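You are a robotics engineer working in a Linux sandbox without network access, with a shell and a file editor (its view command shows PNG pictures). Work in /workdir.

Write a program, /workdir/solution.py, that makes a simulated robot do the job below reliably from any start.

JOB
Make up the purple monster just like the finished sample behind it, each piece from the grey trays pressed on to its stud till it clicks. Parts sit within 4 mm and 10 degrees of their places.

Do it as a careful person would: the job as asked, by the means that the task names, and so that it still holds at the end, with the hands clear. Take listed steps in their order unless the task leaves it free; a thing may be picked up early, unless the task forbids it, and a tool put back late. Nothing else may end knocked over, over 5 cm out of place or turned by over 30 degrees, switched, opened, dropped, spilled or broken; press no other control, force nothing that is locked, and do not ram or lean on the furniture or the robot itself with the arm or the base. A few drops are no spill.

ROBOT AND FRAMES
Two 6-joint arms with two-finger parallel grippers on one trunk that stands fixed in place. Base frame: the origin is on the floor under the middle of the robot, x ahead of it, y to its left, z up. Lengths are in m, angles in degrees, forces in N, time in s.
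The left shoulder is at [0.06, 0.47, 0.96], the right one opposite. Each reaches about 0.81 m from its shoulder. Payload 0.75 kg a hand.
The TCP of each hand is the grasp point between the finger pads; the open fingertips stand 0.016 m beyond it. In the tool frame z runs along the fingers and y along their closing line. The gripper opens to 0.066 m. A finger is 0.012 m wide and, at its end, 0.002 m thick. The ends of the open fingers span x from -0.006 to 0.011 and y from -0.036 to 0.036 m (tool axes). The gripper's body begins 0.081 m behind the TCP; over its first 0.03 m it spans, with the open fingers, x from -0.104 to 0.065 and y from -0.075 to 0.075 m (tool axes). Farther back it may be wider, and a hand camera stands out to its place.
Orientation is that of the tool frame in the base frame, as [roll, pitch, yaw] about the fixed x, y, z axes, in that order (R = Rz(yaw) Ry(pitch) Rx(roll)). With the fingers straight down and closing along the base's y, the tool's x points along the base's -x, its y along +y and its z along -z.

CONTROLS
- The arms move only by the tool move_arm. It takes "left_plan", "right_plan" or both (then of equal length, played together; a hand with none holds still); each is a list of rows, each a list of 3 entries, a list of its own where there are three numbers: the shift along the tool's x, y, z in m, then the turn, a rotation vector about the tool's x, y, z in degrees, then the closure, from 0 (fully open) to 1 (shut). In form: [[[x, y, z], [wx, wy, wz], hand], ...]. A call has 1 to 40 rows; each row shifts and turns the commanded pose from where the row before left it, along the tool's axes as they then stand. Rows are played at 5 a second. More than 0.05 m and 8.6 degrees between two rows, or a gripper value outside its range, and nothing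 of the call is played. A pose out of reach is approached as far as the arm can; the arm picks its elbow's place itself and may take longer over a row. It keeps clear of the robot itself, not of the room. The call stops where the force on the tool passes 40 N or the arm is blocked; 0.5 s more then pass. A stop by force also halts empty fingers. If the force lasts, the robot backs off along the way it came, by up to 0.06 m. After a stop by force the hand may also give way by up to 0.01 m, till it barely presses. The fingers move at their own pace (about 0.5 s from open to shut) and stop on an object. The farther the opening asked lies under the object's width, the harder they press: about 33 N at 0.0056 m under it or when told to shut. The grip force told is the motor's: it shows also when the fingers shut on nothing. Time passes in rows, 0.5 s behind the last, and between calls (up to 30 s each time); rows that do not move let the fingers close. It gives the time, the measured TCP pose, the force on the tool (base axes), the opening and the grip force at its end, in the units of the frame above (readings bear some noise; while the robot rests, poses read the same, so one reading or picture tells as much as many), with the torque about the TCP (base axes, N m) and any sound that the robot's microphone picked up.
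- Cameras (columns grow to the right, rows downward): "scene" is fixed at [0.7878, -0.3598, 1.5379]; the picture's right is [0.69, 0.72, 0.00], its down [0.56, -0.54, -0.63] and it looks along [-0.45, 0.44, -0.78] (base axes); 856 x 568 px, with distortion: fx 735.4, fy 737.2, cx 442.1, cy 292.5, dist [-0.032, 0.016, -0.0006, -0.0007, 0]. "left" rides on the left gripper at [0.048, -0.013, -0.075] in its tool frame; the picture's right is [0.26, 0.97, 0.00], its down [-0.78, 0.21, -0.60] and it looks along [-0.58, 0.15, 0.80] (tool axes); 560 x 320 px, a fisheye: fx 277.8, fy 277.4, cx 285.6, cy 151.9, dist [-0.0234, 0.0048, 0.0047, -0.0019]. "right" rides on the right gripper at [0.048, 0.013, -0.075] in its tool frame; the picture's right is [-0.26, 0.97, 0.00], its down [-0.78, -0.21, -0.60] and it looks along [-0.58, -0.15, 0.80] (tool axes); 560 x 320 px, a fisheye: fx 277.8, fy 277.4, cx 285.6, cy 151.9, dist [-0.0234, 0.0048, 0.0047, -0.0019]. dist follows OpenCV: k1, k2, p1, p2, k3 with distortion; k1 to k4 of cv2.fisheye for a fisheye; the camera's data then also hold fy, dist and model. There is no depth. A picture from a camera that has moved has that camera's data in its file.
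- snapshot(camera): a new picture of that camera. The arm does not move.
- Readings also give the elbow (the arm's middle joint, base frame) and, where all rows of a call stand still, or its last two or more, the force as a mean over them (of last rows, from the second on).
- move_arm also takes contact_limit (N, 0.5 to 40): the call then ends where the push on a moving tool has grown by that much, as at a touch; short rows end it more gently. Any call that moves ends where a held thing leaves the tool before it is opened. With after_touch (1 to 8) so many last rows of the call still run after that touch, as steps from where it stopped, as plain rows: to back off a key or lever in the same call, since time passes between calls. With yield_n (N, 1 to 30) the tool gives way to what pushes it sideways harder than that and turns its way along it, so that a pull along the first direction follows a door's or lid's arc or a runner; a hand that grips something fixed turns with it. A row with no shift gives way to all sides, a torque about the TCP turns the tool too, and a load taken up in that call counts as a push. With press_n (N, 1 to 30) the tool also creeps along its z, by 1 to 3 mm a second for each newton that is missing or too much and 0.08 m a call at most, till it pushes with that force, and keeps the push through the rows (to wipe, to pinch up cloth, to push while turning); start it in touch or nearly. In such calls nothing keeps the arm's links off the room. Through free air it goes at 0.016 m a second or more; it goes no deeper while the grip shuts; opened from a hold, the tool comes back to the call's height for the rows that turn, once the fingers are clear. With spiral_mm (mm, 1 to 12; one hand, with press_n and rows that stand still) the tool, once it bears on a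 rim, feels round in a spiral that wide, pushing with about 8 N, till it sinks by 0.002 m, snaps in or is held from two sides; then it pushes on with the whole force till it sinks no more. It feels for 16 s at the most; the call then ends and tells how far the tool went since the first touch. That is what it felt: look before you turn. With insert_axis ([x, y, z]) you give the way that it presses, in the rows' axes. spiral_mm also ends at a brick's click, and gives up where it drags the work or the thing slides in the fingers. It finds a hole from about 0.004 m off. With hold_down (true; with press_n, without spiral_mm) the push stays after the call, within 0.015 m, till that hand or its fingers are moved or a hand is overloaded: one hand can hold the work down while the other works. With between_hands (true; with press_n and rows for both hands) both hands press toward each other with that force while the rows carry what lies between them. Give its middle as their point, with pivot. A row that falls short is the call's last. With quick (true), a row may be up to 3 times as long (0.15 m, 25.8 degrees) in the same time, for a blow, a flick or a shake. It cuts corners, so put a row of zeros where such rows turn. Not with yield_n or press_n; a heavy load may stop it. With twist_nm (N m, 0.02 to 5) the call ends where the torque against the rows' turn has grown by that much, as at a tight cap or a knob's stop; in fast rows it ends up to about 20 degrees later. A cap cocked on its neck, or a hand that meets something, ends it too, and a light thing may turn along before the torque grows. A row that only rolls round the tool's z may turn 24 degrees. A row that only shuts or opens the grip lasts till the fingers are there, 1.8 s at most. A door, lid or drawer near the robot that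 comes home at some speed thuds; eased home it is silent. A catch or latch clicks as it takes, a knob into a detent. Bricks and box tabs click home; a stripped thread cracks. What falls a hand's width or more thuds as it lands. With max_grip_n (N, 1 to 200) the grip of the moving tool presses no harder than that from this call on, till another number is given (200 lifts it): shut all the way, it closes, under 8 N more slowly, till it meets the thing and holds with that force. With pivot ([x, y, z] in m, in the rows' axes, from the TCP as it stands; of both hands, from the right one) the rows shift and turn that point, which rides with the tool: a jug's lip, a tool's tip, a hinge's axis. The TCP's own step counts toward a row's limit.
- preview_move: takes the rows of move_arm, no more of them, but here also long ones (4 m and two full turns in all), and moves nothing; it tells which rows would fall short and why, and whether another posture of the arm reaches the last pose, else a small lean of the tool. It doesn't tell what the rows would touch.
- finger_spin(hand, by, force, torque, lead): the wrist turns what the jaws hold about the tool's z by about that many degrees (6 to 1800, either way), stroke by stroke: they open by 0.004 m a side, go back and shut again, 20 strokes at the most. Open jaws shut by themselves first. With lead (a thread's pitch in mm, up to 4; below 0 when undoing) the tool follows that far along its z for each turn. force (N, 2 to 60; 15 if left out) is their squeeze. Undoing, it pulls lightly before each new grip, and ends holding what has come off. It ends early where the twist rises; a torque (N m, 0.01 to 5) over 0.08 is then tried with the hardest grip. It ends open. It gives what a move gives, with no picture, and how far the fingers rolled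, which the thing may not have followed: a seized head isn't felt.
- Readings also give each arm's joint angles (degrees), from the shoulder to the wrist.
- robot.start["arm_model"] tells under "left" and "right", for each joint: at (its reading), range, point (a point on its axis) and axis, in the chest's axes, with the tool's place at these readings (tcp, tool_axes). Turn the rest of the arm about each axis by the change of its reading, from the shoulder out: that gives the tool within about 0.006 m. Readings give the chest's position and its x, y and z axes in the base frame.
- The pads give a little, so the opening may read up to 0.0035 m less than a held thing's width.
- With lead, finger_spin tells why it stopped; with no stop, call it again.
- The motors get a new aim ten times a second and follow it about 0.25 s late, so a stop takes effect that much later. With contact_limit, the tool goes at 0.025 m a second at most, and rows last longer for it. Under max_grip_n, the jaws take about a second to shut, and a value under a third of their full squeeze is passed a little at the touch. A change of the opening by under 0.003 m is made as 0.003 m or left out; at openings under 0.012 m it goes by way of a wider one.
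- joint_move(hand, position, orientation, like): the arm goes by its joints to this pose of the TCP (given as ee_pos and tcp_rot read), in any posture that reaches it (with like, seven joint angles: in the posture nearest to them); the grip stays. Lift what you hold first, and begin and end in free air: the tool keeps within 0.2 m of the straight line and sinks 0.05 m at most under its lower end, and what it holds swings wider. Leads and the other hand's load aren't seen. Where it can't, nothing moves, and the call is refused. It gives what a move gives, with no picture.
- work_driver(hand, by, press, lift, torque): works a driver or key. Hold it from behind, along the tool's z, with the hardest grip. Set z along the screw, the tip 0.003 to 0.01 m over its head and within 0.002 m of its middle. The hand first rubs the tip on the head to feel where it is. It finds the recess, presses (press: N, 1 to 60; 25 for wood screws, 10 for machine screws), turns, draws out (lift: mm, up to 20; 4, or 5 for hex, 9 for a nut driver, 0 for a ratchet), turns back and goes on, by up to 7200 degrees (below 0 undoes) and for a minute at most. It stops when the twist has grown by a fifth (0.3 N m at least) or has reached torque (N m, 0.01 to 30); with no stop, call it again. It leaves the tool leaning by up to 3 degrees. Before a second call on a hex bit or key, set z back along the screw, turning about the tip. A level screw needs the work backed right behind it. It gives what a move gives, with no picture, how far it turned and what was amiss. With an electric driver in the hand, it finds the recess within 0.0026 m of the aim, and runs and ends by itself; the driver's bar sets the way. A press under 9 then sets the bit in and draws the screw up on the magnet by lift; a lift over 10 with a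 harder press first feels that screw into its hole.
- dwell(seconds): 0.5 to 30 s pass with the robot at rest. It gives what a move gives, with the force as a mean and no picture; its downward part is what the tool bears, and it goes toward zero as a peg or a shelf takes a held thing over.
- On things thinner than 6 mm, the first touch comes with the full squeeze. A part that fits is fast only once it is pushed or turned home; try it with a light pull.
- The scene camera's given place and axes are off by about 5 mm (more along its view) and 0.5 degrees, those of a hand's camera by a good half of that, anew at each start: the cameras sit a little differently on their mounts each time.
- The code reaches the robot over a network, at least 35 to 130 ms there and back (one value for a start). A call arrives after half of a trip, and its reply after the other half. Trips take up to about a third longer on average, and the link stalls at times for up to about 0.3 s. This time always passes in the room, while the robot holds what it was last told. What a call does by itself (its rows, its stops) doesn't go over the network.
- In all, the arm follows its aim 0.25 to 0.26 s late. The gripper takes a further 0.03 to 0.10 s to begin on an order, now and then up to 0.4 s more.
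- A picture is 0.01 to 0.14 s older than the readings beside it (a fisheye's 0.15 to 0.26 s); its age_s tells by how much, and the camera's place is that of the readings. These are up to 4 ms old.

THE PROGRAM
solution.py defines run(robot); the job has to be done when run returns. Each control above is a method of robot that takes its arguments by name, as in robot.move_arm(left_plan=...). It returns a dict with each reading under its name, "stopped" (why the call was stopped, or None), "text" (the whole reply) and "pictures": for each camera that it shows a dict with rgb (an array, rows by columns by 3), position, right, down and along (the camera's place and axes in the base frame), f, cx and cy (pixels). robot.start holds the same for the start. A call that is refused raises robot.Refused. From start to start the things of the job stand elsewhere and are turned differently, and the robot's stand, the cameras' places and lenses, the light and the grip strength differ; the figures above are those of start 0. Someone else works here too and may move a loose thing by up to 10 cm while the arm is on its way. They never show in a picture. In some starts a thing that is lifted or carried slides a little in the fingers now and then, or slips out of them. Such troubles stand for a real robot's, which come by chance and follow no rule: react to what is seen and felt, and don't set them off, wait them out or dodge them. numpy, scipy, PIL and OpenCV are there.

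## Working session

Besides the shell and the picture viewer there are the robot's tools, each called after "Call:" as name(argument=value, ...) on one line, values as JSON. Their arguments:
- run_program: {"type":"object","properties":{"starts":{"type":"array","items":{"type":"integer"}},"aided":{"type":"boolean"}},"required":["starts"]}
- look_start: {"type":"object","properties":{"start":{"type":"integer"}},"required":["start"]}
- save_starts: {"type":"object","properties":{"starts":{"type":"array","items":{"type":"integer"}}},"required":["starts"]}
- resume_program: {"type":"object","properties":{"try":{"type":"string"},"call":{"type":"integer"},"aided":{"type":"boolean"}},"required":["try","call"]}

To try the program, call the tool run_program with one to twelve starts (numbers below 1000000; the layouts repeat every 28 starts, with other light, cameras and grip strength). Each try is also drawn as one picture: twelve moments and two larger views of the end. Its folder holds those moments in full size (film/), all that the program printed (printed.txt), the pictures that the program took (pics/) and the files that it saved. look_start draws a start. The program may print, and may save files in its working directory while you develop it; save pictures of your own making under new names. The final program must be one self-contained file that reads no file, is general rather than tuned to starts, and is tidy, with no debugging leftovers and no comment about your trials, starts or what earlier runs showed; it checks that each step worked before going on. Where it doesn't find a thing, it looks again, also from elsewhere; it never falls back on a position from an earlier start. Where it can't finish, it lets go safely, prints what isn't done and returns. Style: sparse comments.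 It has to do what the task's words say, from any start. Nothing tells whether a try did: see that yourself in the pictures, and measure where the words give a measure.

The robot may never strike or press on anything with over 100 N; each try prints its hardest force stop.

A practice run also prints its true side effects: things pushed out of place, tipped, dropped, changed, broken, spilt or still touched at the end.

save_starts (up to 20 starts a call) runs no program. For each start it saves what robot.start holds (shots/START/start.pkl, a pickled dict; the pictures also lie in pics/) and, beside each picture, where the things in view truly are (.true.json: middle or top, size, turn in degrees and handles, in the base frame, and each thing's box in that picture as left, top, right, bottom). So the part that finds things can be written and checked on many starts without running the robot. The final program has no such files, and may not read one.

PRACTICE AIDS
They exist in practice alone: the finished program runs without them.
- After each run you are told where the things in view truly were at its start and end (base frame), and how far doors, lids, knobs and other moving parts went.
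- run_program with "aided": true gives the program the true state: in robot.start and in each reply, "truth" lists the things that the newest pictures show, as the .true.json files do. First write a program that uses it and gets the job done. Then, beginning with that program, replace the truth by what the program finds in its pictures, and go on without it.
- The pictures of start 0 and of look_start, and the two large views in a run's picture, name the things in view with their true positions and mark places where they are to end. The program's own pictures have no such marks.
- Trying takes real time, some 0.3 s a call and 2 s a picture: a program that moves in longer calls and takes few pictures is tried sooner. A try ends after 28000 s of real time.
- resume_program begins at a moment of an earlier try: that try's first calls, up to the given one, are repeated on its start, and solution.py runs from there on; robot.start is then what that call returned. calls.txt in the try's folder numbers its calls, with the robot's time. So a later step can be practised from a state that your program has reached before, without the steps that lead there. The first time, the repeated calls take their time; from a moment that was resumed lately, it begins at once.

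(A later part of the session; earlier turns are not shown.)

```bash
cd /workdir && cat src/a_geometry.py src/b_vision.py src/c_belief.py
```

```text
"""Builds the purple monster from the pieces in the grey trays."""
from contextlib import suppress
from functools import cached_property, partial
from itertools import combinations, product
from operator import itemgetter

import cv2
import numpy as np
from scipy.ndimage import maximum_filter1d
from scipy.spatial import ConvexHull
from scipy.spatial.distance import cdist
from scipy.spatial.transform import Rotation

MM = 1e-3
DEG = np.pi / 180
EX, EY, EZ = np.eye(3)
DOWN = np.diag([-1.0, 1.0, -1.0])
TABLE_Z = 0.75
TRAY_Z = 0.754


# ---------------------------------------------------------------- geometry

def norm(v):
    return np.linalg.norm(v, axis=-1)


def unit(v):
    return v / (norm(v)[..., None] + 1e-12)


def turn(vector):
    return cv2.Rodrigues(np.asarray(vector, float))[0]


def turn_of(R):
    return Rotation.from_matrix(R[:3, :3]).as_rotvec()


def pose(R=np.eye(3), p=(0, 0, 0)):
    T = np.eye(4)
    T[:3, :3], T[:3, 3] = R, p
    return T


def inverse(T):
    return pose(T[:3, :3].T, -T[:3, :3].T @ T[:3, 3])


def apply(T, X):
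    return np.asarray(X) @ T[:3, :3].T + T[:3, 3]


def shifted(T, offset):
    return pose(T[:3, :3], T[:3, 3] + offset)


def adjoint(T):
    A = np.zeros((6, 6))
    A[:3, :3] = A[3:, 3:] = T[:3, :3]
    A[3:, :3] = np.cross(T[:3, 3], T[:3, :3].T).T
    return A


def axes_along(z):
    """A rotation whose z axis is z and whose y axis is level."""
    y = unit(np.cross(EZ, z)) if abs(z[2]) < 0.999 else EY
    x = unit(np.cross(y, z))
    return np.c_[x, np.cross(z, x), z]


def lean(direction, tilt):
    """The hand with its fingers tilted from straight down toward a direction, which its camera looks along too."""
    return turn(EZ * direction) @ turn(-EY * tilt) @ DOWN


def heading(v):
    return np.arctan2(v[1], v[0])


def level(angle):
    return np.array([np.cos(angle), np.sin(angle), 0])


def wrap(angle):
    return (angle + np.pi) % (2 * np.pi) - np.pi


def swing(axis, a, b):
    """The angle about an axis that takes a toward b."""
    return np.arctan2(np.linalg.det([axis, a, b]), a @ b - (axis @ a) * (axis @ b))


def aligned(R, own, wanted):
    """The rotation nearest to R that turns its own direction into the wanted one."""
    normal = unit(np.cross(R @ own, wanted) + 1e-9 * R[:, 1])
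    return turn(normal * swing(normal, R @ own, wanted)) @ R


def between(A, B, share):
    R = turn(turn_of(B[:3, :3] @ A[:3, :3].T) * share) @ A[:3, :3]
    return pose(R, A[:3, 3] + (B[:3, 3] - A[:3, 3]) * share)


def apart(A, B):
    return norm(A[:3, 3] - B[:3, 3]), norm(turn_of(A[:3, :3].T @ B[:3, :3]))


def stepped(A, B, length, angle):
    """Poses from A to B in steps of no more than this length and angle; A is left out."""
    count = int(np.max(np.divide(apart(A, B), (length, angle)))) + 1
    return [between(A, B, (k + 1) / count) for k in range(count)]


def spheres(points, radius):
    return np.c_[np.reshape(points, (-1, 3)), np.broadcast_to(radius, len(points))]


def moved(T, balls):
    return np.hstack([apply(T, balls[:, :3]), balls[:, 3:]])


def gap_between(balls, others):
    return (cdist(balls[:, :3], others[:, :3]) - balls[:, 3:] - others[:, 3]).min(initial=1.0)


def revolve(profile, n):
    """Points of a body turned about z; the profile lists (z, radius) in mm."""
    z, r = np.array(profile, float).T * MM
    a = np.arange(n) * 2 * np.pi / n
    return np.c_[np.outer(r, np.cos(a)).ravel(), np.outer(r, np.sin(a)).ravel(), np.repeat(z, n)]


def corners(xs, ys, zs):
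    return np.array([(x, y, z) for x in xs for y in ys for z in zs]) * MM


class Solid:
    """A convex part, in the frame of its owner; one with a facing is a small mark, seen only from that side."""

    def __init__(self, points, colours=(), rough=None, noise=0.5, facing=None):
        self.points, self.colours, self.noise, self.facing = points, tuple(colours), noise, facing
        self.planes = np.unique(ConvexHull(points if rough is None else rough).equations.round(6), axis=0)
        self.centre = (points.min(0) + points.max(0)) / 2
        self.radius = norm(points - self.centre).max()

    def hides(self, eye, X, margin, beyond=False):
        """Which of the sight lines from eye to the points X pass through this part."""
        hidden = np.zeros(len(X), bool)
        near = norm(np.cross(unit(X - eye), self.centre - eye)) < self.radius + margin
        if near.any():
            slope = (X[near] - eye) @ self.planes[:, :3].T + 1e-12
            t = (margin - self.planes[:, :3] @ eye - self.planes[:, 3]) / slope
            enter = np.where(slope < 0, t, 0).max(1)
            hidden[near] = enter < np.minimum(np.where(slope > 0, t, 9).min(1), 9 if beyond else 1)
        return hidden

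    def faces(self, toward):
        return self.facing is None or toward @ self.facing > (-0.1 if self.colours == ('black',) else 0.2)

    def outside(self, X):
        return (self.planes[:, :3] @ X.reshape(-1, 3).T + self.planes[:, 3:]).max(0).reshape(X.shape[:-1])

    @cached_property
    def balls(self):
        """Small spheres strewn over a part with few corners."""
        X = np.concatenate([np.linspace(a, b, 8) for a, b in combinations(self.points, 2)])
        return spheres(X[np.unique((X / 0.012).round(), axis=0, return_index=True)[1]], 4 * MM)


# ---------------------------------------------------------------- shapes

# Outlines of the pieces in mm, from the socket to the far end.
PROFILES = {
    'leg': [(.3, 7.9), (.4, 10.6), (2.3, 12.6), (5, 13.3), (48, 13.2), (51.7, 13.5), (55, 12.2), (57.8, 9.8),
            (59.5, 6.6), (60.3, 3.3), (60.7, .3)],
    'arm': [(.3, 5.9), (.5, 8), (1.9, 9.6), (4, 10.3), (47, 10.6), (49.7, 10), (52.1, 8.8), (54.1, 7.1),
            (55.3, 4.8), (56, 2.4), (56.5, .3)],
    'horn': [(0, 6), (1.1, 8.2), (4, 9.9), (8, 10.5), (16, 10.3), (24.2, 8.7), (32.1, 5.5), (38.8, 1.9), (40.9, .4)],
    'ear': [(.2, 5.9), (1, 8.2), (3, 11), (7.8, 12.4), (13, 12.6), (16.5, 11.8), (19.7, 10.4), (22.4, 8.4),
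            (24.3, 5.7), (25.4, 2.9), (26, .3)],
    'big eye': [(.3, 5.7), (2.5, 8.5), (5.2, 10.8), (8.5, 12.7), (12.3, 13), (15.8, 11.6), (18.7, 9.4),
                (21.3, 6.9), (23, 3.6), (23.5, .3)],
    'small eye': [(.3, 5.3), (4.7, 7.7), (6.9, 9.3), (9.7, 10.1), (12.5, 9.9), (15.1, 8.9), (17.2, 7.1),
                  (19, 5.1), (20.1, 2.7), (20.5, .3)],
    'nose': [(.4, 5.1), (3.4, 7.6), (5.5, 8.5), (7.9, 8.8), (10.3, 8.5), (12.5, 7.7), (14.5, 6.4), (15.8, 4.4),
             (16.7, 2.3), (17, .3)],
    'button': [(0, 8.5), (1.5, 9.5), (10.5, 9.8), (12, 8.5)],
}

CUFFS = {'leg': 42, 'arm': 37}
PUPILS = {'big eye': (22, 3.6), 'small eye': (19.6, 3.4)}
RING = (-0.3, 6.7)

# The sample: each piece's kind and colours, and its stud on the body (mm; y toward the head, z up).
DESIGN = {
    'yellow-handed arm': ('arm', ('purple', 'yellow'), (-58.7, -16.9, 20.7), -EX),
    'red-handed arm': ('arm', ('purple', 'red'), (58.7, -16.9, 20.7), EX),
    'red-footed leg': ('leg', ('teal', 'red'), (-25, -71.8, 20.7), -EY),
    'yellow-footed leg': ('leg', ('teal', 'yellow'), (25, -71.8, 20.7), -EY),
    'first horn': ('horn', ('yellow',), (-25.1, 71.8, 20.7), EY),
    'second horn': ('horn', ('yellow',), (25.1, 71.8, 20.7), EY),
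    'first ear': ('ear', ('green',), (-58.7, 35.5, 20.7), -EX),
    'second ear': ('ear', ('green',), (58.7, 35.5, 20.7), EX),
    'blue button': ('button', ('blue',), (-19.05, -42.6, 45), EZ),
    'orange button': ('button', ('orange',), (19.05, -42.6, 45), EZ),
    'nose': ('nose', ('pink',), (0, 5.6, 45), EZ),
    'big eye': ('big eye', ('white',), (0, 40.8, 45), EZ),
    'first small eye': ('small eye', ('white',), (-34.1, 29.6, 44.6), EZ),
    'second small eye': ('small eye', ('white',), (34.1, 29.6, 44.6), EZ),
}
PIN_LENGTH = 7.2 * MM


def stud_pose(name):
    return pose(axes_along(DESIGN[name][3]), np.array(DESIGN[name][2]) * MM)


def cushion(around, rings):
    def power(x, e):
        return np.sign(x) * np.abs(x) ** e

    def spread(a, e):
        return np.arctan2(power(np.sin(a), e), power(np.cos(a), e))

    u, w = np.meshgrid(spread(np.arange(around) * 2 * np.pi / around, 2.2),
                       spread(np.linspace(-1.55, 1.55, rings), 1.4))
    ring = power(np.cos(w.ravel()), 0.48)
    return np.c_[57.26 * ring * power(np.cos(u.ravel()), 0.17), 71.53 * ring * power(np.sin(u.ravel()), 0.17),
                 20.69 + 22.16 * power(np.sin(w.ravel()), 0.48)] * MM


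def turned(profile, colours, T=np.eye(4), **options):
    return Solid(apply(T, revolve(profile, 32)), colours, apply(T, revolve(profile, 10)), **options)


def stud_solids(name):
    T = stud_pose(name)
    return [turned(profile, ['not purple'], T, noise=0.4, facing=T[:3, 2])
            for profile in ([(-1.2, 6.7), (0, 6.4)], [(0, 2.77), (5.9, 2.77), (7.2, 1.57)])]


def piece_solid(kind, colours, T=np.eye(4)):
    return turned(PROFILES[kind], colours, T, noise=0.8 if kind in PUPILS else 0.5)


def limb_halves(kind, colours, T=np.eye(4)):
    profile = PROFILES[kind]
    cuff = [(CUFFS[kind], np.interp(CUFFS[kind], *np.array(profile).T))]
    return [turned([p for p in profile if p < cuff[0]] + cuff, colours[:1], T),
            turned(cuff + [p for p in profile if p > cuff[0]], colours[1:], T)]


def piece_marks(kind):
    marks = [turned([(RING[0], RING[1]), (RING[0] + 0.6, RING[1])], ['white'], noise=0.6, facing=-EZ)]
    if kind in PUPILS:
        z, r = PUPILS[kind]
        marks.append(turned([(z + r * np.sin(a), r * np.cos(a)) for a in np.linspace(-0.6, 1.5, 7)], ['black'], facing=EZ))
    return marks


def finger_solids(side):
    """One finger with its carriage, measured from the middle of its pad's face."""
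    blade = np.r_[corners((-2, 7.85), (.1, 2.4), [16.9]), corners((-23.7, 20.7), (6, 27.8), [-45])]
    carriage = corners((-28, 22), (4, 50), (-42, -85))
    return [Solid(blade * [1, side, 1], ['dark'], noise=0.4), Solid(carriage * [1, side, 1])]


def tray_solid():
    bend = [np.sign(level(a)) * [118, 78, 0] + 12 * level(a) for a in (np.arange(24) + 0.5) * 15 * DEG]
    return Solid(np.r_[np.array(bend) + 10 * EZ, np.array(bend) * [0.985, 0.98, 1]] * MM, ['grey'], noise=2.0)


CUSHION = Solid(cushion(64, 21), ['purple'], cushion(24, 9), noise=1.0)
FINGERTIP = corners((-2, 7.85), [0], [16.9])
FINGERS = {side: finger_solids(side) for side in (-1, 1)}
HOUSING = [Solid(corners((-30, 30), (-75, 75), (-78, -135))),
           Solid(np.r_[corners((-104, 65), (-40, 40), [-72]), corners((-150, 65), (-40, 40), (-110, -170))]),
           Solid(corners((-45, 45), (-45, 45), (-130, -260)))]


# ---------------------------------------------------------------- pictures

# hue, hue tolerance, least saturation
HUES = {'purple': (269, 24, .36), 'teal': (177, 18, .45), 'yellow': (45, 11, .52), 'red': (1, 12, .48),
        'green': (83, 20, .45), 'pink': (335, 14, .40), 'blue': (221, 12, .48), 'orange': (20, 10, .55)}
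SEEN = 0.42
NEARBY = np.mgrid[-2:3, -2:3].T
CHROMA = np.array([[1, -1, 0], [.577, .577, -1.155], [.2, .2, .2]], np.float32)


def sample(image, U):
    U = U.astype(np.float32)
    return cv2.remap(image, U[..., 0], U[..., 1], cv2.INTER_LINEAR, borderMode=cv2.BORDER_REPLICATE)


def told_pose(picture):
    axes = np.c_[picture['right'], picture['down'], picture['along']]
    return pose(Rotation.from_matrix(axes).as_matrix(), picture['position'])


class View:
    """One picture with its lens; points are in the camera's frame."""

    def __init__(self, picture):
        self.fisheye = picture.get('model') == 'fisheye'
        self.focus = np.array([picture['f'], picture.get('fy', picture['f'])])
        self.middle = np.array([picture['cx'], picture['cy']])
        self.dist = np.array(picture.get('dist', np.zeros(5)), float)
        self.rgb = cv2.GaussianBlur(picture['rgb'].astype(np.float32) / 255, (0, 0), 0.6)
        self.hsv = cv2.split(cv2.cvtColor(self.rgb, cv2.COLOR_RGB2HSV))
        self.size = np.array(self.rgb.shape[1::-1])
        self.masks = {}

    def swell(self, angle):
        return 1 + sum(k * angle ** (2 * i + 2) for i, k in enumerate(self.dist[:4]))

    def project(self, Y):
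        if self.fisheye:
            r = norm(Y[..., :2]) + 1e-12
            angle = np.minimum(np.arctan2(r, Y[..., 2]), 1.35)
            return self.middle + self.focus * Y[..., :2] * (angle * self.swell(angle) / r)[..., None]
        x = Y[..., :2] / np.maximum(Y[..., 2:], 1e-3)
        r2 = np.minimum((x * x).sum(-1), 1)[..., None]
        skew = self.dist[[3, 2]]
        x = x * (1 + self.dist[0] * r2 + self.dist[1] * r2 ** 2 + 2 * (x @ skew)[..., None]) + r2 * skew
        return self.middle + self.focus * x

    def rays(self, U):
        x = (np.atleast_2d(U) - self.middle) / self.focus
        if self.fisheye:
            angle = r = norm(x) + 1e-12
            for _ in range(5):
                angle = r / self.swell(angle)
            return np.c_[x * (np.sin(angle) / r)[:, None], np.cos(angle)]
        return unit(np.c_[cv2.undistortPoints(x[:, None], np.eye(3), self.dist)[:, 0], np.ones(len(x))])

    def within(self, U, border=5):
        return ((U > border) & (U < self.size - 1 - border)).all(-1)

    def mask(self, *colours):
        """Where the colours are; for white, pale and black a measure in which a step of 1 is a clear edge."""
        if colours not in self.masks:
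            hue, saturation, value = self.hsv
            if len(colours) > 1:
                m = np.max([self.mask(c) for c in colours], 0)
            elif colours[0] == 'not purple':
                m = 1 - self.mask('purple')
            elif colours[0] == 'dark':
                m = (value < 0.5) & (saturation < 0.35)
            elif colours[0] == 'white':
                m = np.log(np.maximum(value * (1 - 1.7 * saturation), 0) + 0.12) / 0.45
            elif colours[0] == 'pale':
                red, _, blue = cv2.split(self.rgb + 0.03)
                m = np.where((saturation < 0.3) & (value > 0.2), np.clip(np.log(blue / red), -0.5, 0.1), -0.5) / 0.2
            elif colours[0] == 'black':
                m = -np.log(value + 0.05) / 0.6
            elif colours[0] == 'grey':
                red, _, blue = cv2.split(self.rgb)
                m = (red < 0.7 * np.percentile(red, 88)) & (red < 1.12 * blue) & (saturation < 0.5)
            else:
                middle, tolerance, least = HUES[colours[0]]
                m = (np.abs((hue - middle + 180) % 360 - 180) < tolerance) & (saturation > least) & (value > 0.14)
            self.masks[colours] = m.astype(np.float32)
        return self.masks[colours]

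    def fields(self, colours):
        """The masks that may show an edge of these colours: white in the shade is only paler than the table."""
        return [self.mask(*colours)] + ([self.mask('pale')] if colours == ('white',) else [])

    def outline(self, solid, T):
        """Points of the solid on its outline, their pixels and the outward normals there."""
        Y = apply(T, solid.points)
        flat = Y @ axes_along(unit(apply(T, solid.centre)))
        if flat[:, 2].min() < 0.005:
            return np.zeros((0, 3)), np.zeros((0, 2)), np.zeros((0, 2))
        ring = cv2.convexHull((1000 * flat[:, :2] / flat[:, 2:]).astype(np.float32), returnPoints=False)[:, 0]
        ring = np.r_[ring, ring[0]]
        run = np.r_[0, np.cumsum(norm(np.diff(unit(Y[ring]), axis=0)))]
        count = int(np.clip(run[-1] * self.focus[0] / 2, 12, 240))
        at = np.arange(count) * run[-1] / count
        X = np.stack([np.interp(at, run, solid.points[ring, k]) for k in range(3)], 1)
        U = self.project(apply(T, X))
        N = unit(np.roll(U, -1, 0) - np.roll(U, 1, 0))[:, ::-1] * [1, -1]
        return X, U, N * np.sign(((U - U.mean(0)) * N).sum())

    def strips(self, image, U, N, steps):
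        P = U[:, None] + N[:, None] * steps[:, None]
        along = (N[:, ::-1] * [-1, 1])[:, None]
        return (sample(image, P - along) + sample(image, P) + sample(image, P + along)) / 3

    def edges(self, colours, U, N, reach):
        """Where the colours end along each normal, to a fraction of a pixel, and which of these are clear."""
        steps = np.arange(-reach - 4, reach + 4.1, 0.5)
        total = np.cumsum([self.strips(field, U, N, steps) for field in self.fields(colours)], -1)
        total, j = np.pad(total, ((0, 0), (0, 0), (1, 0))), np.arange(8, len(steps) - 8)
        score = (2 * total[..., j] - total[..., j - 8] - total[..., j + 8]).max(0) / 8
        best = np.argmax(score / np.maximum(score.max(1), 1)[:, None] - 0.15 * (steps[j] / reach) ** 2, 1)
        E = U + N * (steps[j][best] - 0.25)[:, None]
        for _ in range(2):
            c = self.strips(self.rgb, E, N, np.arange(-4, 4.1, 0.5))
            if colours[0] not in ('white', 'black', 'grey', 'dark'):
                c = c @ CHROMA.T
            outer = c[:, -4:].mean(1)
            step = c[:, :4].mean(1) - outer
            share = np.einsum('ijk,ik->ij', c[:, 4:-4] - outer[:, None], step) / (norm(step)[:, None] ** 2 + 1e-9)
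            E = E + N * (np.clip(share, -0.1, 1.1).sum(1) / 2 - 2.25)[:, None]
        return E, (score[np.arange(len(U)), best] > 0.55) & (norm(step) > 0.06) & self.within(E)

    def planes(self, E, N):
        """Normals of the planes through the lens that touch the outline at E."""
        M = unit(np.cross(self.rays(E), self.rays(E + N[:, ::-1] * [-1, 1])))
        return M * np.sign((M * self.rays(E + N)).sum(1))[:, None]

    def match(self, colours, U, N, shifts, depth):
        """How well an outline parts its colours from the rest, at each shift."""
        P = U[None] + shifts[:, None]
        step = np.max([sample(field, P - N * depth) - sample(field, P + N * depth) for field in self.fields(colours)], 0)
        return (np.clip(step, -1, 1) * self.within(P, 0)).mean(1)


# ---------------------------------------------------------------- belief

class Belief:
    """One Kalman filter over the arms' errors, the cameras' mounts and the poses of all things."""

    def __init__(self):
        self.P = np.zeros((0, 0))
        self.members = []

    def add(self, member, spread):
        index = len(self.P) + np.arange(len(spread))
        self.P = np.pad(self.P, (0, len(spread)))
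        self.P[index, index] = np.square(spread)
        self.members.append(member)
        return index

    def fade(self, index, share, covariance):
        self.P[index] *= np.reshape(share, (-1, 1))
        self.P[:, index] *= share
        self.P[np.ix_(index, index)] += covariance

    def save(self):
        return self.P.copy(), [dict(vars(member)) for member in self.members]

    def restore(self, saved):
        self.P = saved[0].copy()
        for member, state in zip(self.members, saved[1]):
            vars(member).update(state)

    def fit(self, measure, rounds):
        """measure(round) gives the information matrix and gradient of a measurement at the present estimate."""
        total = np.zeros(len(self.P))
        for k in range(rounds):
            H, g = measure(k)
            after = np.linalg.solve(np.eye(len(H)) + self.P @ H, self.P)
            step = after @ (H @ total - g) - total
            total += step
            for member in self.members:
                member.step(step[member.index])
        self.P = (after + after.T) / 2


class Numbers:
    def __init__(self, belief, values, spread):
        self.values = np.array(values, float)
        self.index = belief.add(self, spread)

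    def step(self, change):
        self.values = self.values + change


def spread(degrees, mm):
    return np.r_[np.ones(3) * degrees * DEG, np.ones(3) * mm * MM]


class Frame:
    """An uncertain pose on a parent frame; its errors are a turn and a shift in its own axes."""

    def __init__(self, belief, T, errors, parent=None):
        self.belief, self.T, self.parent = belief, T, parent
        self.index = belief.add(self, errors)

    def step(self, change):
        self.T = self.T @ pose(turn(change[:3]), change[3:])

    def linear(self):
        """The pose in the room and its twist for each error in the belief."""
        T, J = self.parent.linear() if self.parent else (np.eye(4), np.zeros((6, len(self.belief.P))))
        T = T @ self.T
        J[:, self.index] += adjoint(T)
        return T, J

    @property
    def world(self):
        return self.parent.world @ self.T if self.parent else self.T

    def loosen(self, errors, keep=1.0):
        """Adds errors that are given in the parent's axes; keep is the share of the old ones that stays."""
        A = adjoint(pose(self.T[:3, :3].T)) * errors
        self.belief.fade(self.index, keep, A @ A.T)

    def put(self, T, errors, parent=None):
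        self.T, self.parent = T, parent
        self.loosen(errors, 0.0)

    def hang_on(self, parent):
        T, J = self.linear()
        self.T, self.parent = T, parent
        if parent:
            above, moves = parent.linear()
            self.T, J = inverse(above) @ T, J - moves
        F = np.eye(len(self.belief.P))
        F[self.index] = adjoint(inverse(T)) @ J
        self.belief.P = F @ self.belief.P @ F.T

    def tie(self, points, normals, offsets, error, other=None):
        """Tells the belief that these points of the frame lie on these planes of the other frame, or of the room."""
        def measure(_):
            T, J = self.linear()
            if other:
                above, moves = other.linear()
                T, J = inverse(above) @ T, adjoint(inverse(above)) @ (J - moves)
            X = apply(T, points)
            A = np.c_[np.cross(X, normals), normals] @ J / error
            return A.T @ A, A.T @ ((X * normals).sum(1) - offsets) / error

        normals = np.array(normals, float)
        self.belief.fit(measure, 2)
```

```bash
cd /workdir && cat src/d_arm.py src/e_things.py
```

```text
# ---------------------------------------------------------------- arms

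JOINTS = [0, 1, 3, 4, 5, 6]
FULL_WIDTH = 0.066
STIFFNESS = np.array([2.3, 4.5, 4.5, 1.2, 2, 1.2]) / DEG
USABLE = np.array([(-150, 150), (-95, 66), (21, 165), (-125, 125), (6, 120), (-168, 168)]).T * DEG


class Trouble(Exception):
    """A step did not work; the job returns to a safe state and tries again."""


class Chain:
    """An arm's nominal kinematics."""

    def __init__(self, start, side):
        model = start['arm_model'][side]
        chest = np.array([0, 0, start['chest position'][2]])
        self.zero = np.radians(model['at'])[JOINTS]
        self.points = np.array(model['point'])[JOINTS] + chest
        self.axes = unit(np.array(model['axis'])[JOINTS])
        self.tool = pose(Rotation.from_matrix(np.array(model['tool_axes']).T).as_matrix(), model['tcp'] + chest)

    def forward(self, q):
        """The tool's pose, and each joint's axis and a point on it."""
        R, p, axes, points = np.eye(3), np.zeros(3), [], []
        for axis, point, angle in zip(self.axes, self.points, q - self.zero):
            axes.append(R @ axis)
            points.append(R @ point + p)
            R = R @ turn(axis * angle)
            p = points[-1] - R @ point
        return pose(R, p) @ self.tool, np.array(axes), np.array(points)

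    def jacobian(self, q):
        T, axes, points = self.forward(q)
        return T, np.r_[axes.T, np.cross(axes, T[:3, 3] - points).T]

    def solve(self, goal):
        """The joint angles for a pose, with the elbow up and the wrist bent forward; None if it is out of reach."""
        a, p, G = self.axes, self.points, goal @ inverse(self.tool)
        upper, fore, wrist = p[2] - p[1], p[4] - p[2], apply(G, p[4])
        bend = (norm(wrist - p[1]) ** 2 - upper @ upper - fore @ fore) / (2 * norm(upper) * norm(fore))
        if abs(bend) >= 1:
            return None
        waist = swing(a[0], p[4] - p[0], wrist - p[0])
        elbow = np.arccos(bend) - swing(a[2], upper, fore)
        shoulder = swing(a[1], upper + turn(a[2] * elbow) @ fore, (wrist - p[1]) @ turn(a[0] * waist))
        R = (turn(a[0] * waist) @ turn(a[1] * shoulder) @ turn(a[2] * elbow)).T @ G[:3, :3]
        pitch = np.arccos(np.clip(a[3] @ R @ a[5], -1, 1)) - swing(a[4], a[3], a[5])
        forearm = swing(a[3], turn(a[4] * pitch) @ a[5], R @ a[5])
        roll = swing(a[5], a[4], R @ a[4] @ turn(a[3] * forearm) @ turn(a[4] * pitch))
        return wrap(self.zero + [waist, shoulder, elbow, forearm, pitch, roll])

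    def read(self, T, rough):
        """The joint angles that best agree with a pose and with rough angles."""
        weight = np.r_[[600] * 3, [1e4] * 3, [600] * 6]
        F, J = self.jacobian(rough)
        error = np.r_[turn_of(T[:3, :3] @ F[:3, :3].T), T[:3, 3] - F[:3, 3], np.zeros(6)]
        return rough + np.linalg.lstsq(np.r_[J, np.eye(6)] * weight[:, None], error * weight, rcond=None)[0]

    def weight(self, q):
        """The torque of gravity on each joint."""
        T, axes, points = self.forward(q)
        centres = np.array([(points[1] + points[2]) / 2, (points[2] + points[4]) / 2, apply(T, [-0.01, 0, -0.12])])
        borne = np.array([[0.8], [0.75], [0.8]]) * (np.arange(6) < [[2], [3], [6]])
        moment = borne.T @ centres - borne.sum(0)[:, None] * points
        return 9.81 * (axes[:, 1] * moment[:, 0] - axes[:, 0] * moment[:, 1])


def hand_parts(width):
    return [(solid, EY * side * width / 2) for side in (-1, 1) for solid in FINGERS[side]]


class Arm:
    """An arm as a frame of the belief, at its true TCP, with the means to move it."""

    def __init__(self, robot, belief, side):
        self.robot, self.belief, self.side = robot, belief, side
        self.chain = Chain(robot.start, side)
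        self.shoulder = self.chain.points[1]
        self.base = Frame(belief, pose(p=self.shoulder), spread(0.6, 5))
        self.bend = Numbers(belief, np.r_[np.zeros(6), .0, .05, .07, .3, 1, 0, np.zeros(6)] * DEG,
                            np.r_[1.5, 1.5, 1.5, 3.5, 3, 3, 0, .1, .15, .7, 1, 1, 0, 0, .1, .3, .3, .3] * DEG)
        self.wobble = Frame(belief, pose(), spread(0.12, 0.4))
        self.q = np.radians(robot.start[side + '_joint angles'])[JOINTS]
        self.clicked = False
        self.take(robot.start)
        self.aim, self.command = self.q, self.chain.forward(self.q)[0]
        mount = inverse(self.command) @ told_pose(robot.start['pictures'][side])
        self.camera = Frame(belief, mount, spread(0.3, 2.5), self)
        self.in_step = self.parked = False
        self.other = self.load = None
        self.grip = 0.0
        self.drag = np.zeros((2, 6))
        self.way = np.ones(6, int)

    def take(self, reply):
        self.reply = reply
        R = Rotation.from_euler('xyz', reply[self.side + '_tcp_rot'], degrees=True).as_matrix()
        rough = np.radians(reply[self.side + '_joint angles'])[JOINTS]
        q = self.chain.read(pose(R, reply[self.side + '_ee_pos']), rough)
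        share = np.exp(-np.abs(q - self.q).sum() / (60 * DEG))
        self.wobble.T = between(pose(), self.wobble.T, share)
        self.wobble.loosen(spread(0.12, 0.4) * np.sqrt(1 - share ** 2), share)
        self.q = q
        self.width = reply[self.side + '_grip_width']
        self.clicked |= 'snap' in str(reply.get('heard', ''))

    def bending(self, q):
        load = self.chain.weight(q)
        return np.hstack([np.eye(6), np.diag(load), np.diag(np.tanh(load / 0.1))])

    def posture(self, q):
        """The tool's true pose at these readings, and spheres along the arm's two long links."""
        T, _, points = self.chain.forward(q + self.bending(q) @ self.bend.values)
        B = self.base.T @ pose(p=-self.shoulder)
        links = np.r_[np.linspace(points[1], points[2], 7), np.linspace(points[2], points[4], 8)]
        return B @ T @ self.wobble.T, spheres(apply(B, links), 0.05)

    @property
    def world(self):
        return self.posture(self.q)[0]

    def linear(self):
        G = self.bending(self.q)
        T, axes, points = self.chain.forward(self.q + G @ self.bend.values)
        B = self.base.T @ pose(p=-self.shoulder)
        T = B @ T @ self.wobble.T
        J = np.zeros((6, len(self.belief.P)))
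        J[:, self.base.index] = adjoint(self.base.T)
        J[:, self.bend.index] = adjoint(B) @ np.r_[axes.T, np.cross(points, axes).T] @ G
        J[:, self.wobble.index] = adjoint(T)
        return T, J

    def solve(self, T, slack=0.0):
        """The readings at which the tool truly has the pose T, or None if the arm can't hold it well."""
        q = bent = self.chain.solve(shifted(inverse(self.base.T) @ T @ inverse(self.wobble.T), self.shoulder))
        if bent is not None:
            for _ in range(3):
                q = bent - self.bending(q) @ self.bend.values
            if np.all((q > USABLE[0] - slack) & (q < USABLE[1] + slack)):
                return q
        return None

    def reach(self, T):
        q = self.solve(T, 5 * DEG)
        if q is None:
            raise Trouble(f'the {self.side} arm does not reach')
        return q

    def balls(self, q, width):
        T, links = self.posture(q)
        parts = hand_parts(width) + [(solid, np.zeros(3)) for solid in HOUSING]
        return np.concatenate([links] + [moved(T @ pose(p=offset), solid.balls) for solid, offset in parts])

    def lead(self, q, way):
        """How far ahead of q the motors must be aimed for each joint to get there moving this way (-1 to 1)."""
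        droop = -self.chain.weight(q) * np.array([0, .19, .17, .2, .2, .2]) * DEG
        return droop + self.drag.mean(0) + way * (self.friction(q) + (self.drag[1] - self.drag[0]) / 2)

    def friction(self, q):
        return (np.r_[.18, [.15] * 5] + np.array([0, .1, .08, 0, 0, 0]) * np.abs(self.chain.weight(q))) * DEG

    def play(self, aims, opening=None, still=0):
        """Sends the motors through these joint angles."""
        if opening is not None:
            self.grip = float(np.clip(1 - opening / FULL_WIDTH, 0, 1))
        rows = []
        for q in aims:
            for T in stepped(self.command, self.chain.forward(q)[0], 0.04, 8 * DEG):
                step = inverse(self.command) @ T
                shift, spin = step[:3, 3].round(4), np.degrees(turn_of(step)).round(1)
                rows.append([shift.tolist(), spin.tolist(), self.grip])
                self.command = self.command @ pose(turn(spin * DEG), shift)
            self.aim, self.parked = q, False
        rows += [[[0, 0, 0], [0, 0, 0], self.grip]] * still
        for k in range(0, len(rows), 40):
            self.take(self.robot.move_arm(**{self.side + '_plan': rows[k:k + 40]}))
            fault = self.reply['stopped'] or ('out of reach' in self.reply['text'] and 'out of reach')
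            if fault:
                self.aim, self.command, self.in_step = self.q, self.chain.forward(self.q)[0], False
                raise Trouble(f'the {self.side} arm stopped: {fault}')

    def jump(self, q):
        """Goes a short way by the joints, in free air; the robot's aim is exactly known afterwards."""
        aim = q + self.lead(q, 0)
        T = self.chain.forward(aim)[0]
        with suppress(self.robot.Refused):
            self.take(self.robot.joint_move(hand=self.side, position=T[:3, 3].tolist(),
                                            orientation=Rotation.from_matrix(T[:3, :3]).as_euler('xyz', True).tolist(),
                                            like=np.insert(np.degrees(aim), 2, 0).tolist()))
            self.aim, self.command, self.in_step = aim, T, True

    def follow(self, path, opening=None):
        """Moves through these readings."""
        steps = np.diff([self.q] + list(path), axis=0)
        ways = np.clip(steps / (0.1 * DEG), -1, 1)
        aims = [q + self.lead(q, way) for q, way in zip(path, ways)]
        self.play(aims + [path[-1] + self.lead(path[-1], 0.6 * ways[-1])], opening, still=2)

    def move(self, *goals, step=0.02, opening=None):
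        """Moves along straight lines through true poses."""
        legs = zip((self.world,) + goals, goals)
        self.follow([self.reach(T) for A, B in legs for T in stepped(A, B, step, 6 * DEG)], opening)

    def rates(self, q, direction):
        """The joints' turn for each metre that the tool shifts along a direction."""
        J = self.chain.jacobian(q)[1] * np.r_[[0.2] * 3, [1] * 3][:, None]
        return np.linalg.solve(J.T @ J + 1e-4 * np.eye(6), J[3:].T @ direction)

    def give(self, force, point):
        """How far the joints give way to a force at a point of the tool."""
        _, axes, points = self.chain.forward(self.q)
        return np.cross(axes, apply(self.world, point) - points) @ force / STIFFNESS

    def creep(self, aims):
        """Plays joint angles and then rocks the hand a little, which makes the robot take up small changes of aim."""
        rocked = aims[-1] - np.r_[np.zeros(5), self.way[5] * DEG]
        self.play(list(aims) + [rocked, aims[-1]] * 2)

    def arrive(self, T, direction, point=np.zeros(3), tolerance=0.6 * MM, tries=4):
        """Comes to T along a direction, every joint's play taken up; returns how far the point is off."""
        q = self.reach(T)
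        self.way = np.where(self.rates(q, direction) < 0, -1, 1)
        for _ in range(tries):
            aim = q + self.lead(q, self.way)
            run_up = self.way * (2.4 * self.friction(q) + 0.25 * DEG)
            self.creep([aim - share * run_up for share in (1, 1, 0.66, 0.33, 0)])
            error = apply(self.world, point) - apply(T, point)
            if norm(error) < 8 * MM:
                self.drag[(self.way + 1) // 2, range(6)] += 0.6 * np.clip(q - self.q, -0.5 * DEG, 0.5 * DEG)
                self.drag = np.clip(self.drag, -0.8 * DEG, 0.8 * DEG)
            if norm(np.cross(error, direction)) < tolerance and abs(error @ direction) < 1.2 * MM:
                break
        return norm(error)

    def look(self):
        return View(self.robot.snapshot(camera=self.side)['pictures'][self.side])


# ---------------------------------------------------------------- things

def piece_spheres(kind):
    z, r = np.array(PROFILES[kind]).T * MM
    along = np.linspace(min(r.max(), z[-1] / 2), max(z[-1] - 0.8 * r.max(), z[-1] / 2), int(z[-1] / 0.009))
    return spheres(np.outer(along, EZ), np.minimum(np.interp(along, z, r) + 1 * MM, r.max()))


def body_spheres(radius):
    pins = [apply(stud_pose(name), EZ * 4 * MM) for name in DESIGN]
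    grid = corners(np.linspace(-38, 38, 5), np.linspace(-52, 52, 6), [21])
    return np.r_[spheres(grid, radius * MM), spheres(pins, 4 * MM)]


def headings(count, span=2 * np.pi):
    return [turn(EZ * a) for a in np.arange(count) * span / count]


def pinch(point, floor, direction, tilt):
    """The hand's pose with a point between its fingers, which reach down to a floor at most."""
    R = lean(direction, tilt)
    G = pose(R, point - R @ [3.3 * MM, 0, 0])
    return G @ pose(p=-EZ * max((floor - apply(G, FINGERTIP)[:, 2].min()) / np.cos(tilt), 5 * MM))


class Thing(Frame):
    """Something on the table: solids to see it by, and spheres to keep clear of."""
    cell, enough, mark_weight, sight_range, least_height = 3 * MM, 0.6, 0.35, 0.55, 0

    def __init__(self, belief, name, solids, balls, anchor):
        super().__init__(belief, pose(), np.zeros(6))
        self.name, self.solids, self.balls, self.anchor = name, solids, balls, np.array(anchor, float)
        self.pattern = solids
        self.tokens = solids[:1] + [solid for solid in solids if solid.colours == ('black',)]
        self.known, self.lost = False, True
        self.false_places = []

    @property
    def missing(self):
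        return self.lost or (isinstance(self.parent, Thing) and self.parent.lost)

    @property
    def middle(self):
        return apply(self.world, self.anchor)

    def height(self, R):
        """How high the anchor is over the ground when the thing is turned by R."""
        return self.anchor[2]

    def doubt(self, degrees, mm):
        """Allows for the thing having slid."""
        self.loosen(spread(degrees * EZ, mm * (EX + EY)))

    def found_at(self, T):
        self.put(T, spread(10 * EZ, 30 * (EX + EY)))
        self.known, self.lost = True, False


class Body(Thing):
    mark_weight, enough = 0.7, 0.75

    def __init__(self, belief):
        studs = {name: stud_solids(name) for name in DESIGN}
        super().__init__(belief, 'body', sum(studs.values(), [CUSHION]), body_spheres(22), EZ * 44 * MM)
        self.core = body_spheres(15)
        self.spots = {name: solids[0] for name, solids in studs.items() if solids[0].facing[2]}
        self.pattern = [CUSHION, *self.spots.values()]
        self.postures = headings(60)

    def take_on(self, piece):
        """The piece is on its stud now; on the face it shows in the stud's place."""
        piece.put(piece.stud, spread(1, 0.5), self)
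        piece.lost, piece.has_clicked = False, True
        if piece.on_top:
            self.spots[piece.place] = turned(PROFILES[piece.kind], ['not purple'], piece.stud, facing=EZ)
            self.pattern = [CUSHION, *self.spots.values()]


class Tray(Thing):
    cell, enough, least_height = 5 * MM, 0.45, 0.2
    HALF = np.array([0.13, 0.09])

    def __init__(self, belief):
        rim = np.r_[corners(np.linspace(-126, 126, 32), (-86, 86), [6]),
                    corners((-126, 126), np.linspace(-80, 80, 21), [6])]
        super().__init__(belief, 'tray', [tray_solid()], spheres(rim, 4.5 * MM), EZ * 8 * MM)
        self.postures = headings(45, np.pi)

    def beyond(self, X):
        """How far points lie outside the tray's outline, seen from above."""
        over = np.abs(apply(inverse(self.world), X)[..., :2]) - self.HALF
        return norm(np.maximum(over, 0)) + np.minimum(over.max(-1), 0)


class Sample(Thing):
    """The finished monster on its stand; x points away from its face."""
    MONSTER = pose(turn(-EZ * 90 * DEG) @ turn(EX * 70.8 * DEG), [0.020, 0, 0.1625])
    enough = 0.3

    def __init__(self, belief):
        either = {'arm': ('purple', 'red', 'yellow'), 'leg': ('teal', 'red', 'yellow'), 'button': ('blue', 'orange')}
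        solids, legs, balls = [], [], [moved(self.MONSTER, body_spheres(22))]
        for name, (kind, colours, _, _) in DESIGN.items():
            T = self.MONSTER @ stud_pose(name)
            solids.append(piece_solid(kind, either.get(kind, colours), T))
            legs += limb_halves(kind, either[kind], T) if kind == 'leg' else []
            balls.append(moved(T, piece_spheres(kind)))
        balls = np.concatenate(balls) + [0, 0, 0, 8 * MM]
        stand = np.r_[corners(np.linspace(-42, 42, 6), np.linspace(-58, 58, 8), [10]),
                      corners([25], [0], range(30, 150, 20))]
        trunk = Solid(apply(self.MONSTER, CUSHION.points), ['purple'], apply(self.MONSTER, cushion(24, 9)), noise=2.0)
        super().__init__(belief, 'sample', [trunk] + solids, np.r_[balls, spheres(stand, 16 * MM)],
                         (legs[0].centre + legs[2].centre) / 2)
        self.pattern = legs
        self.postures = [turn(EZ * a * DEG) for a in range(-45, 46, 15)]


class Piece(Thing):
    """A loose piece; its origin is the mouth of its socket and z its axis."""
    cell, sight_range = 1.5 * MM, 0.45
    GRIPS = {'leg': 22, 'arm': 22, 'horn': 12, 'ear': 12, 'big eye': 11.5, 'small eye': 10.5, 'nose': 8.5, 'button': 8}

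    def __init__(self, belief, name):
        self.kind, self.colours, _, axis = DESIGN[name]
        z, r = np.array(PROFILES[self.kind]).T * MM
        super().__init__(belief, name, [piece_solid(self.kind, self.colours)] + piece_marks(self.kind),
                         piece_spheres(self.kind), EZ * z[-1] / 2)
        if self.kind in CUFFS:
            self.pattern = limb_halves(self.kind, self.colours) + self.solids[1:]
        self.skin = revolve(PROFILES[self.kind], 32)
        self.on_top, self.width = bool(axis[2]), 2 * r.max()
        self.grip_point = EZ * self.GRIPS[self.kind] * MM
        self.place = name
        self.postures = [np.eye(3)] if self.on_top else self.tilted(90, 24)
        self.tumbled = self.has_clicked = False

    @property
    def fixed(self):
        return isinstance(self.parent, Body)

    @property
    def stud(self):
        return stud_pose(self.place)

    @staticmethod
    def tilted(degrees, count):
        return [R @ turn(EY * degrees * DEG) for R in headings(count)]

    def tumble(self):
        """From now on the piece may lie in any way."""
        self.tumbled, self.postures = True, self.tilted(90, 24)
        if self.kind not in CUFFS:
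            self.postures += [np.eye(3)]
        if self.kind == 'button':
            self.postures += self.tilted(180, 1)
        elif self.kind not in ('leg', 'arm', 'horn'):
            self.postures += self.tilted(30, 6) + self.tilted(60, 12) + self.tilted(125, 12)

    def drop(self):
        self.hang_on(None)
        self.tumble()
        self.lost = True

    def height(self, R):
        return ((self.anchor - self.skin) @ R[2]).max()

    def resting(self, R, ground):
        """The piece's pose when it lies on a point of the ground, turned by R."""
        return pose(R, ground + EZ * self.height(R) - R @ self.anchor)

    def doubt(self, degrees, mm):
        if isinstance(self.parent, Arm):
            self.loosen(spread(2 * degrees * EY, mm * (0.6 * EX + EZ)))
        elif not self.fixed:
            super().doubt(degrees, mm)

    def found_at(self, T):
        tilt = 12 if self.tumbled else 0.7 if self.on_top else 1.5
        self.put(T, spread(np.array([tilt, tilt, 12]), np.array([15, 15, 2 if self.tumbled else 0.6])))
        self.known, self.lost = True, False

    def grasp(self, T, direction, tilt):
        """The hand's pose on the piece at T, as deep as the ground allows; the fingers close across the axis."""
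        if abs(T[2, 2]) < 0.97:
            direction += wrap(2 * (heading(T[:3, 2]) - direction)) / 2
        return pinch(apply(T, self.grip_point), apply(T, self.skin)[:, 2].min() + 2.5 * MM, direction, tilt)
```

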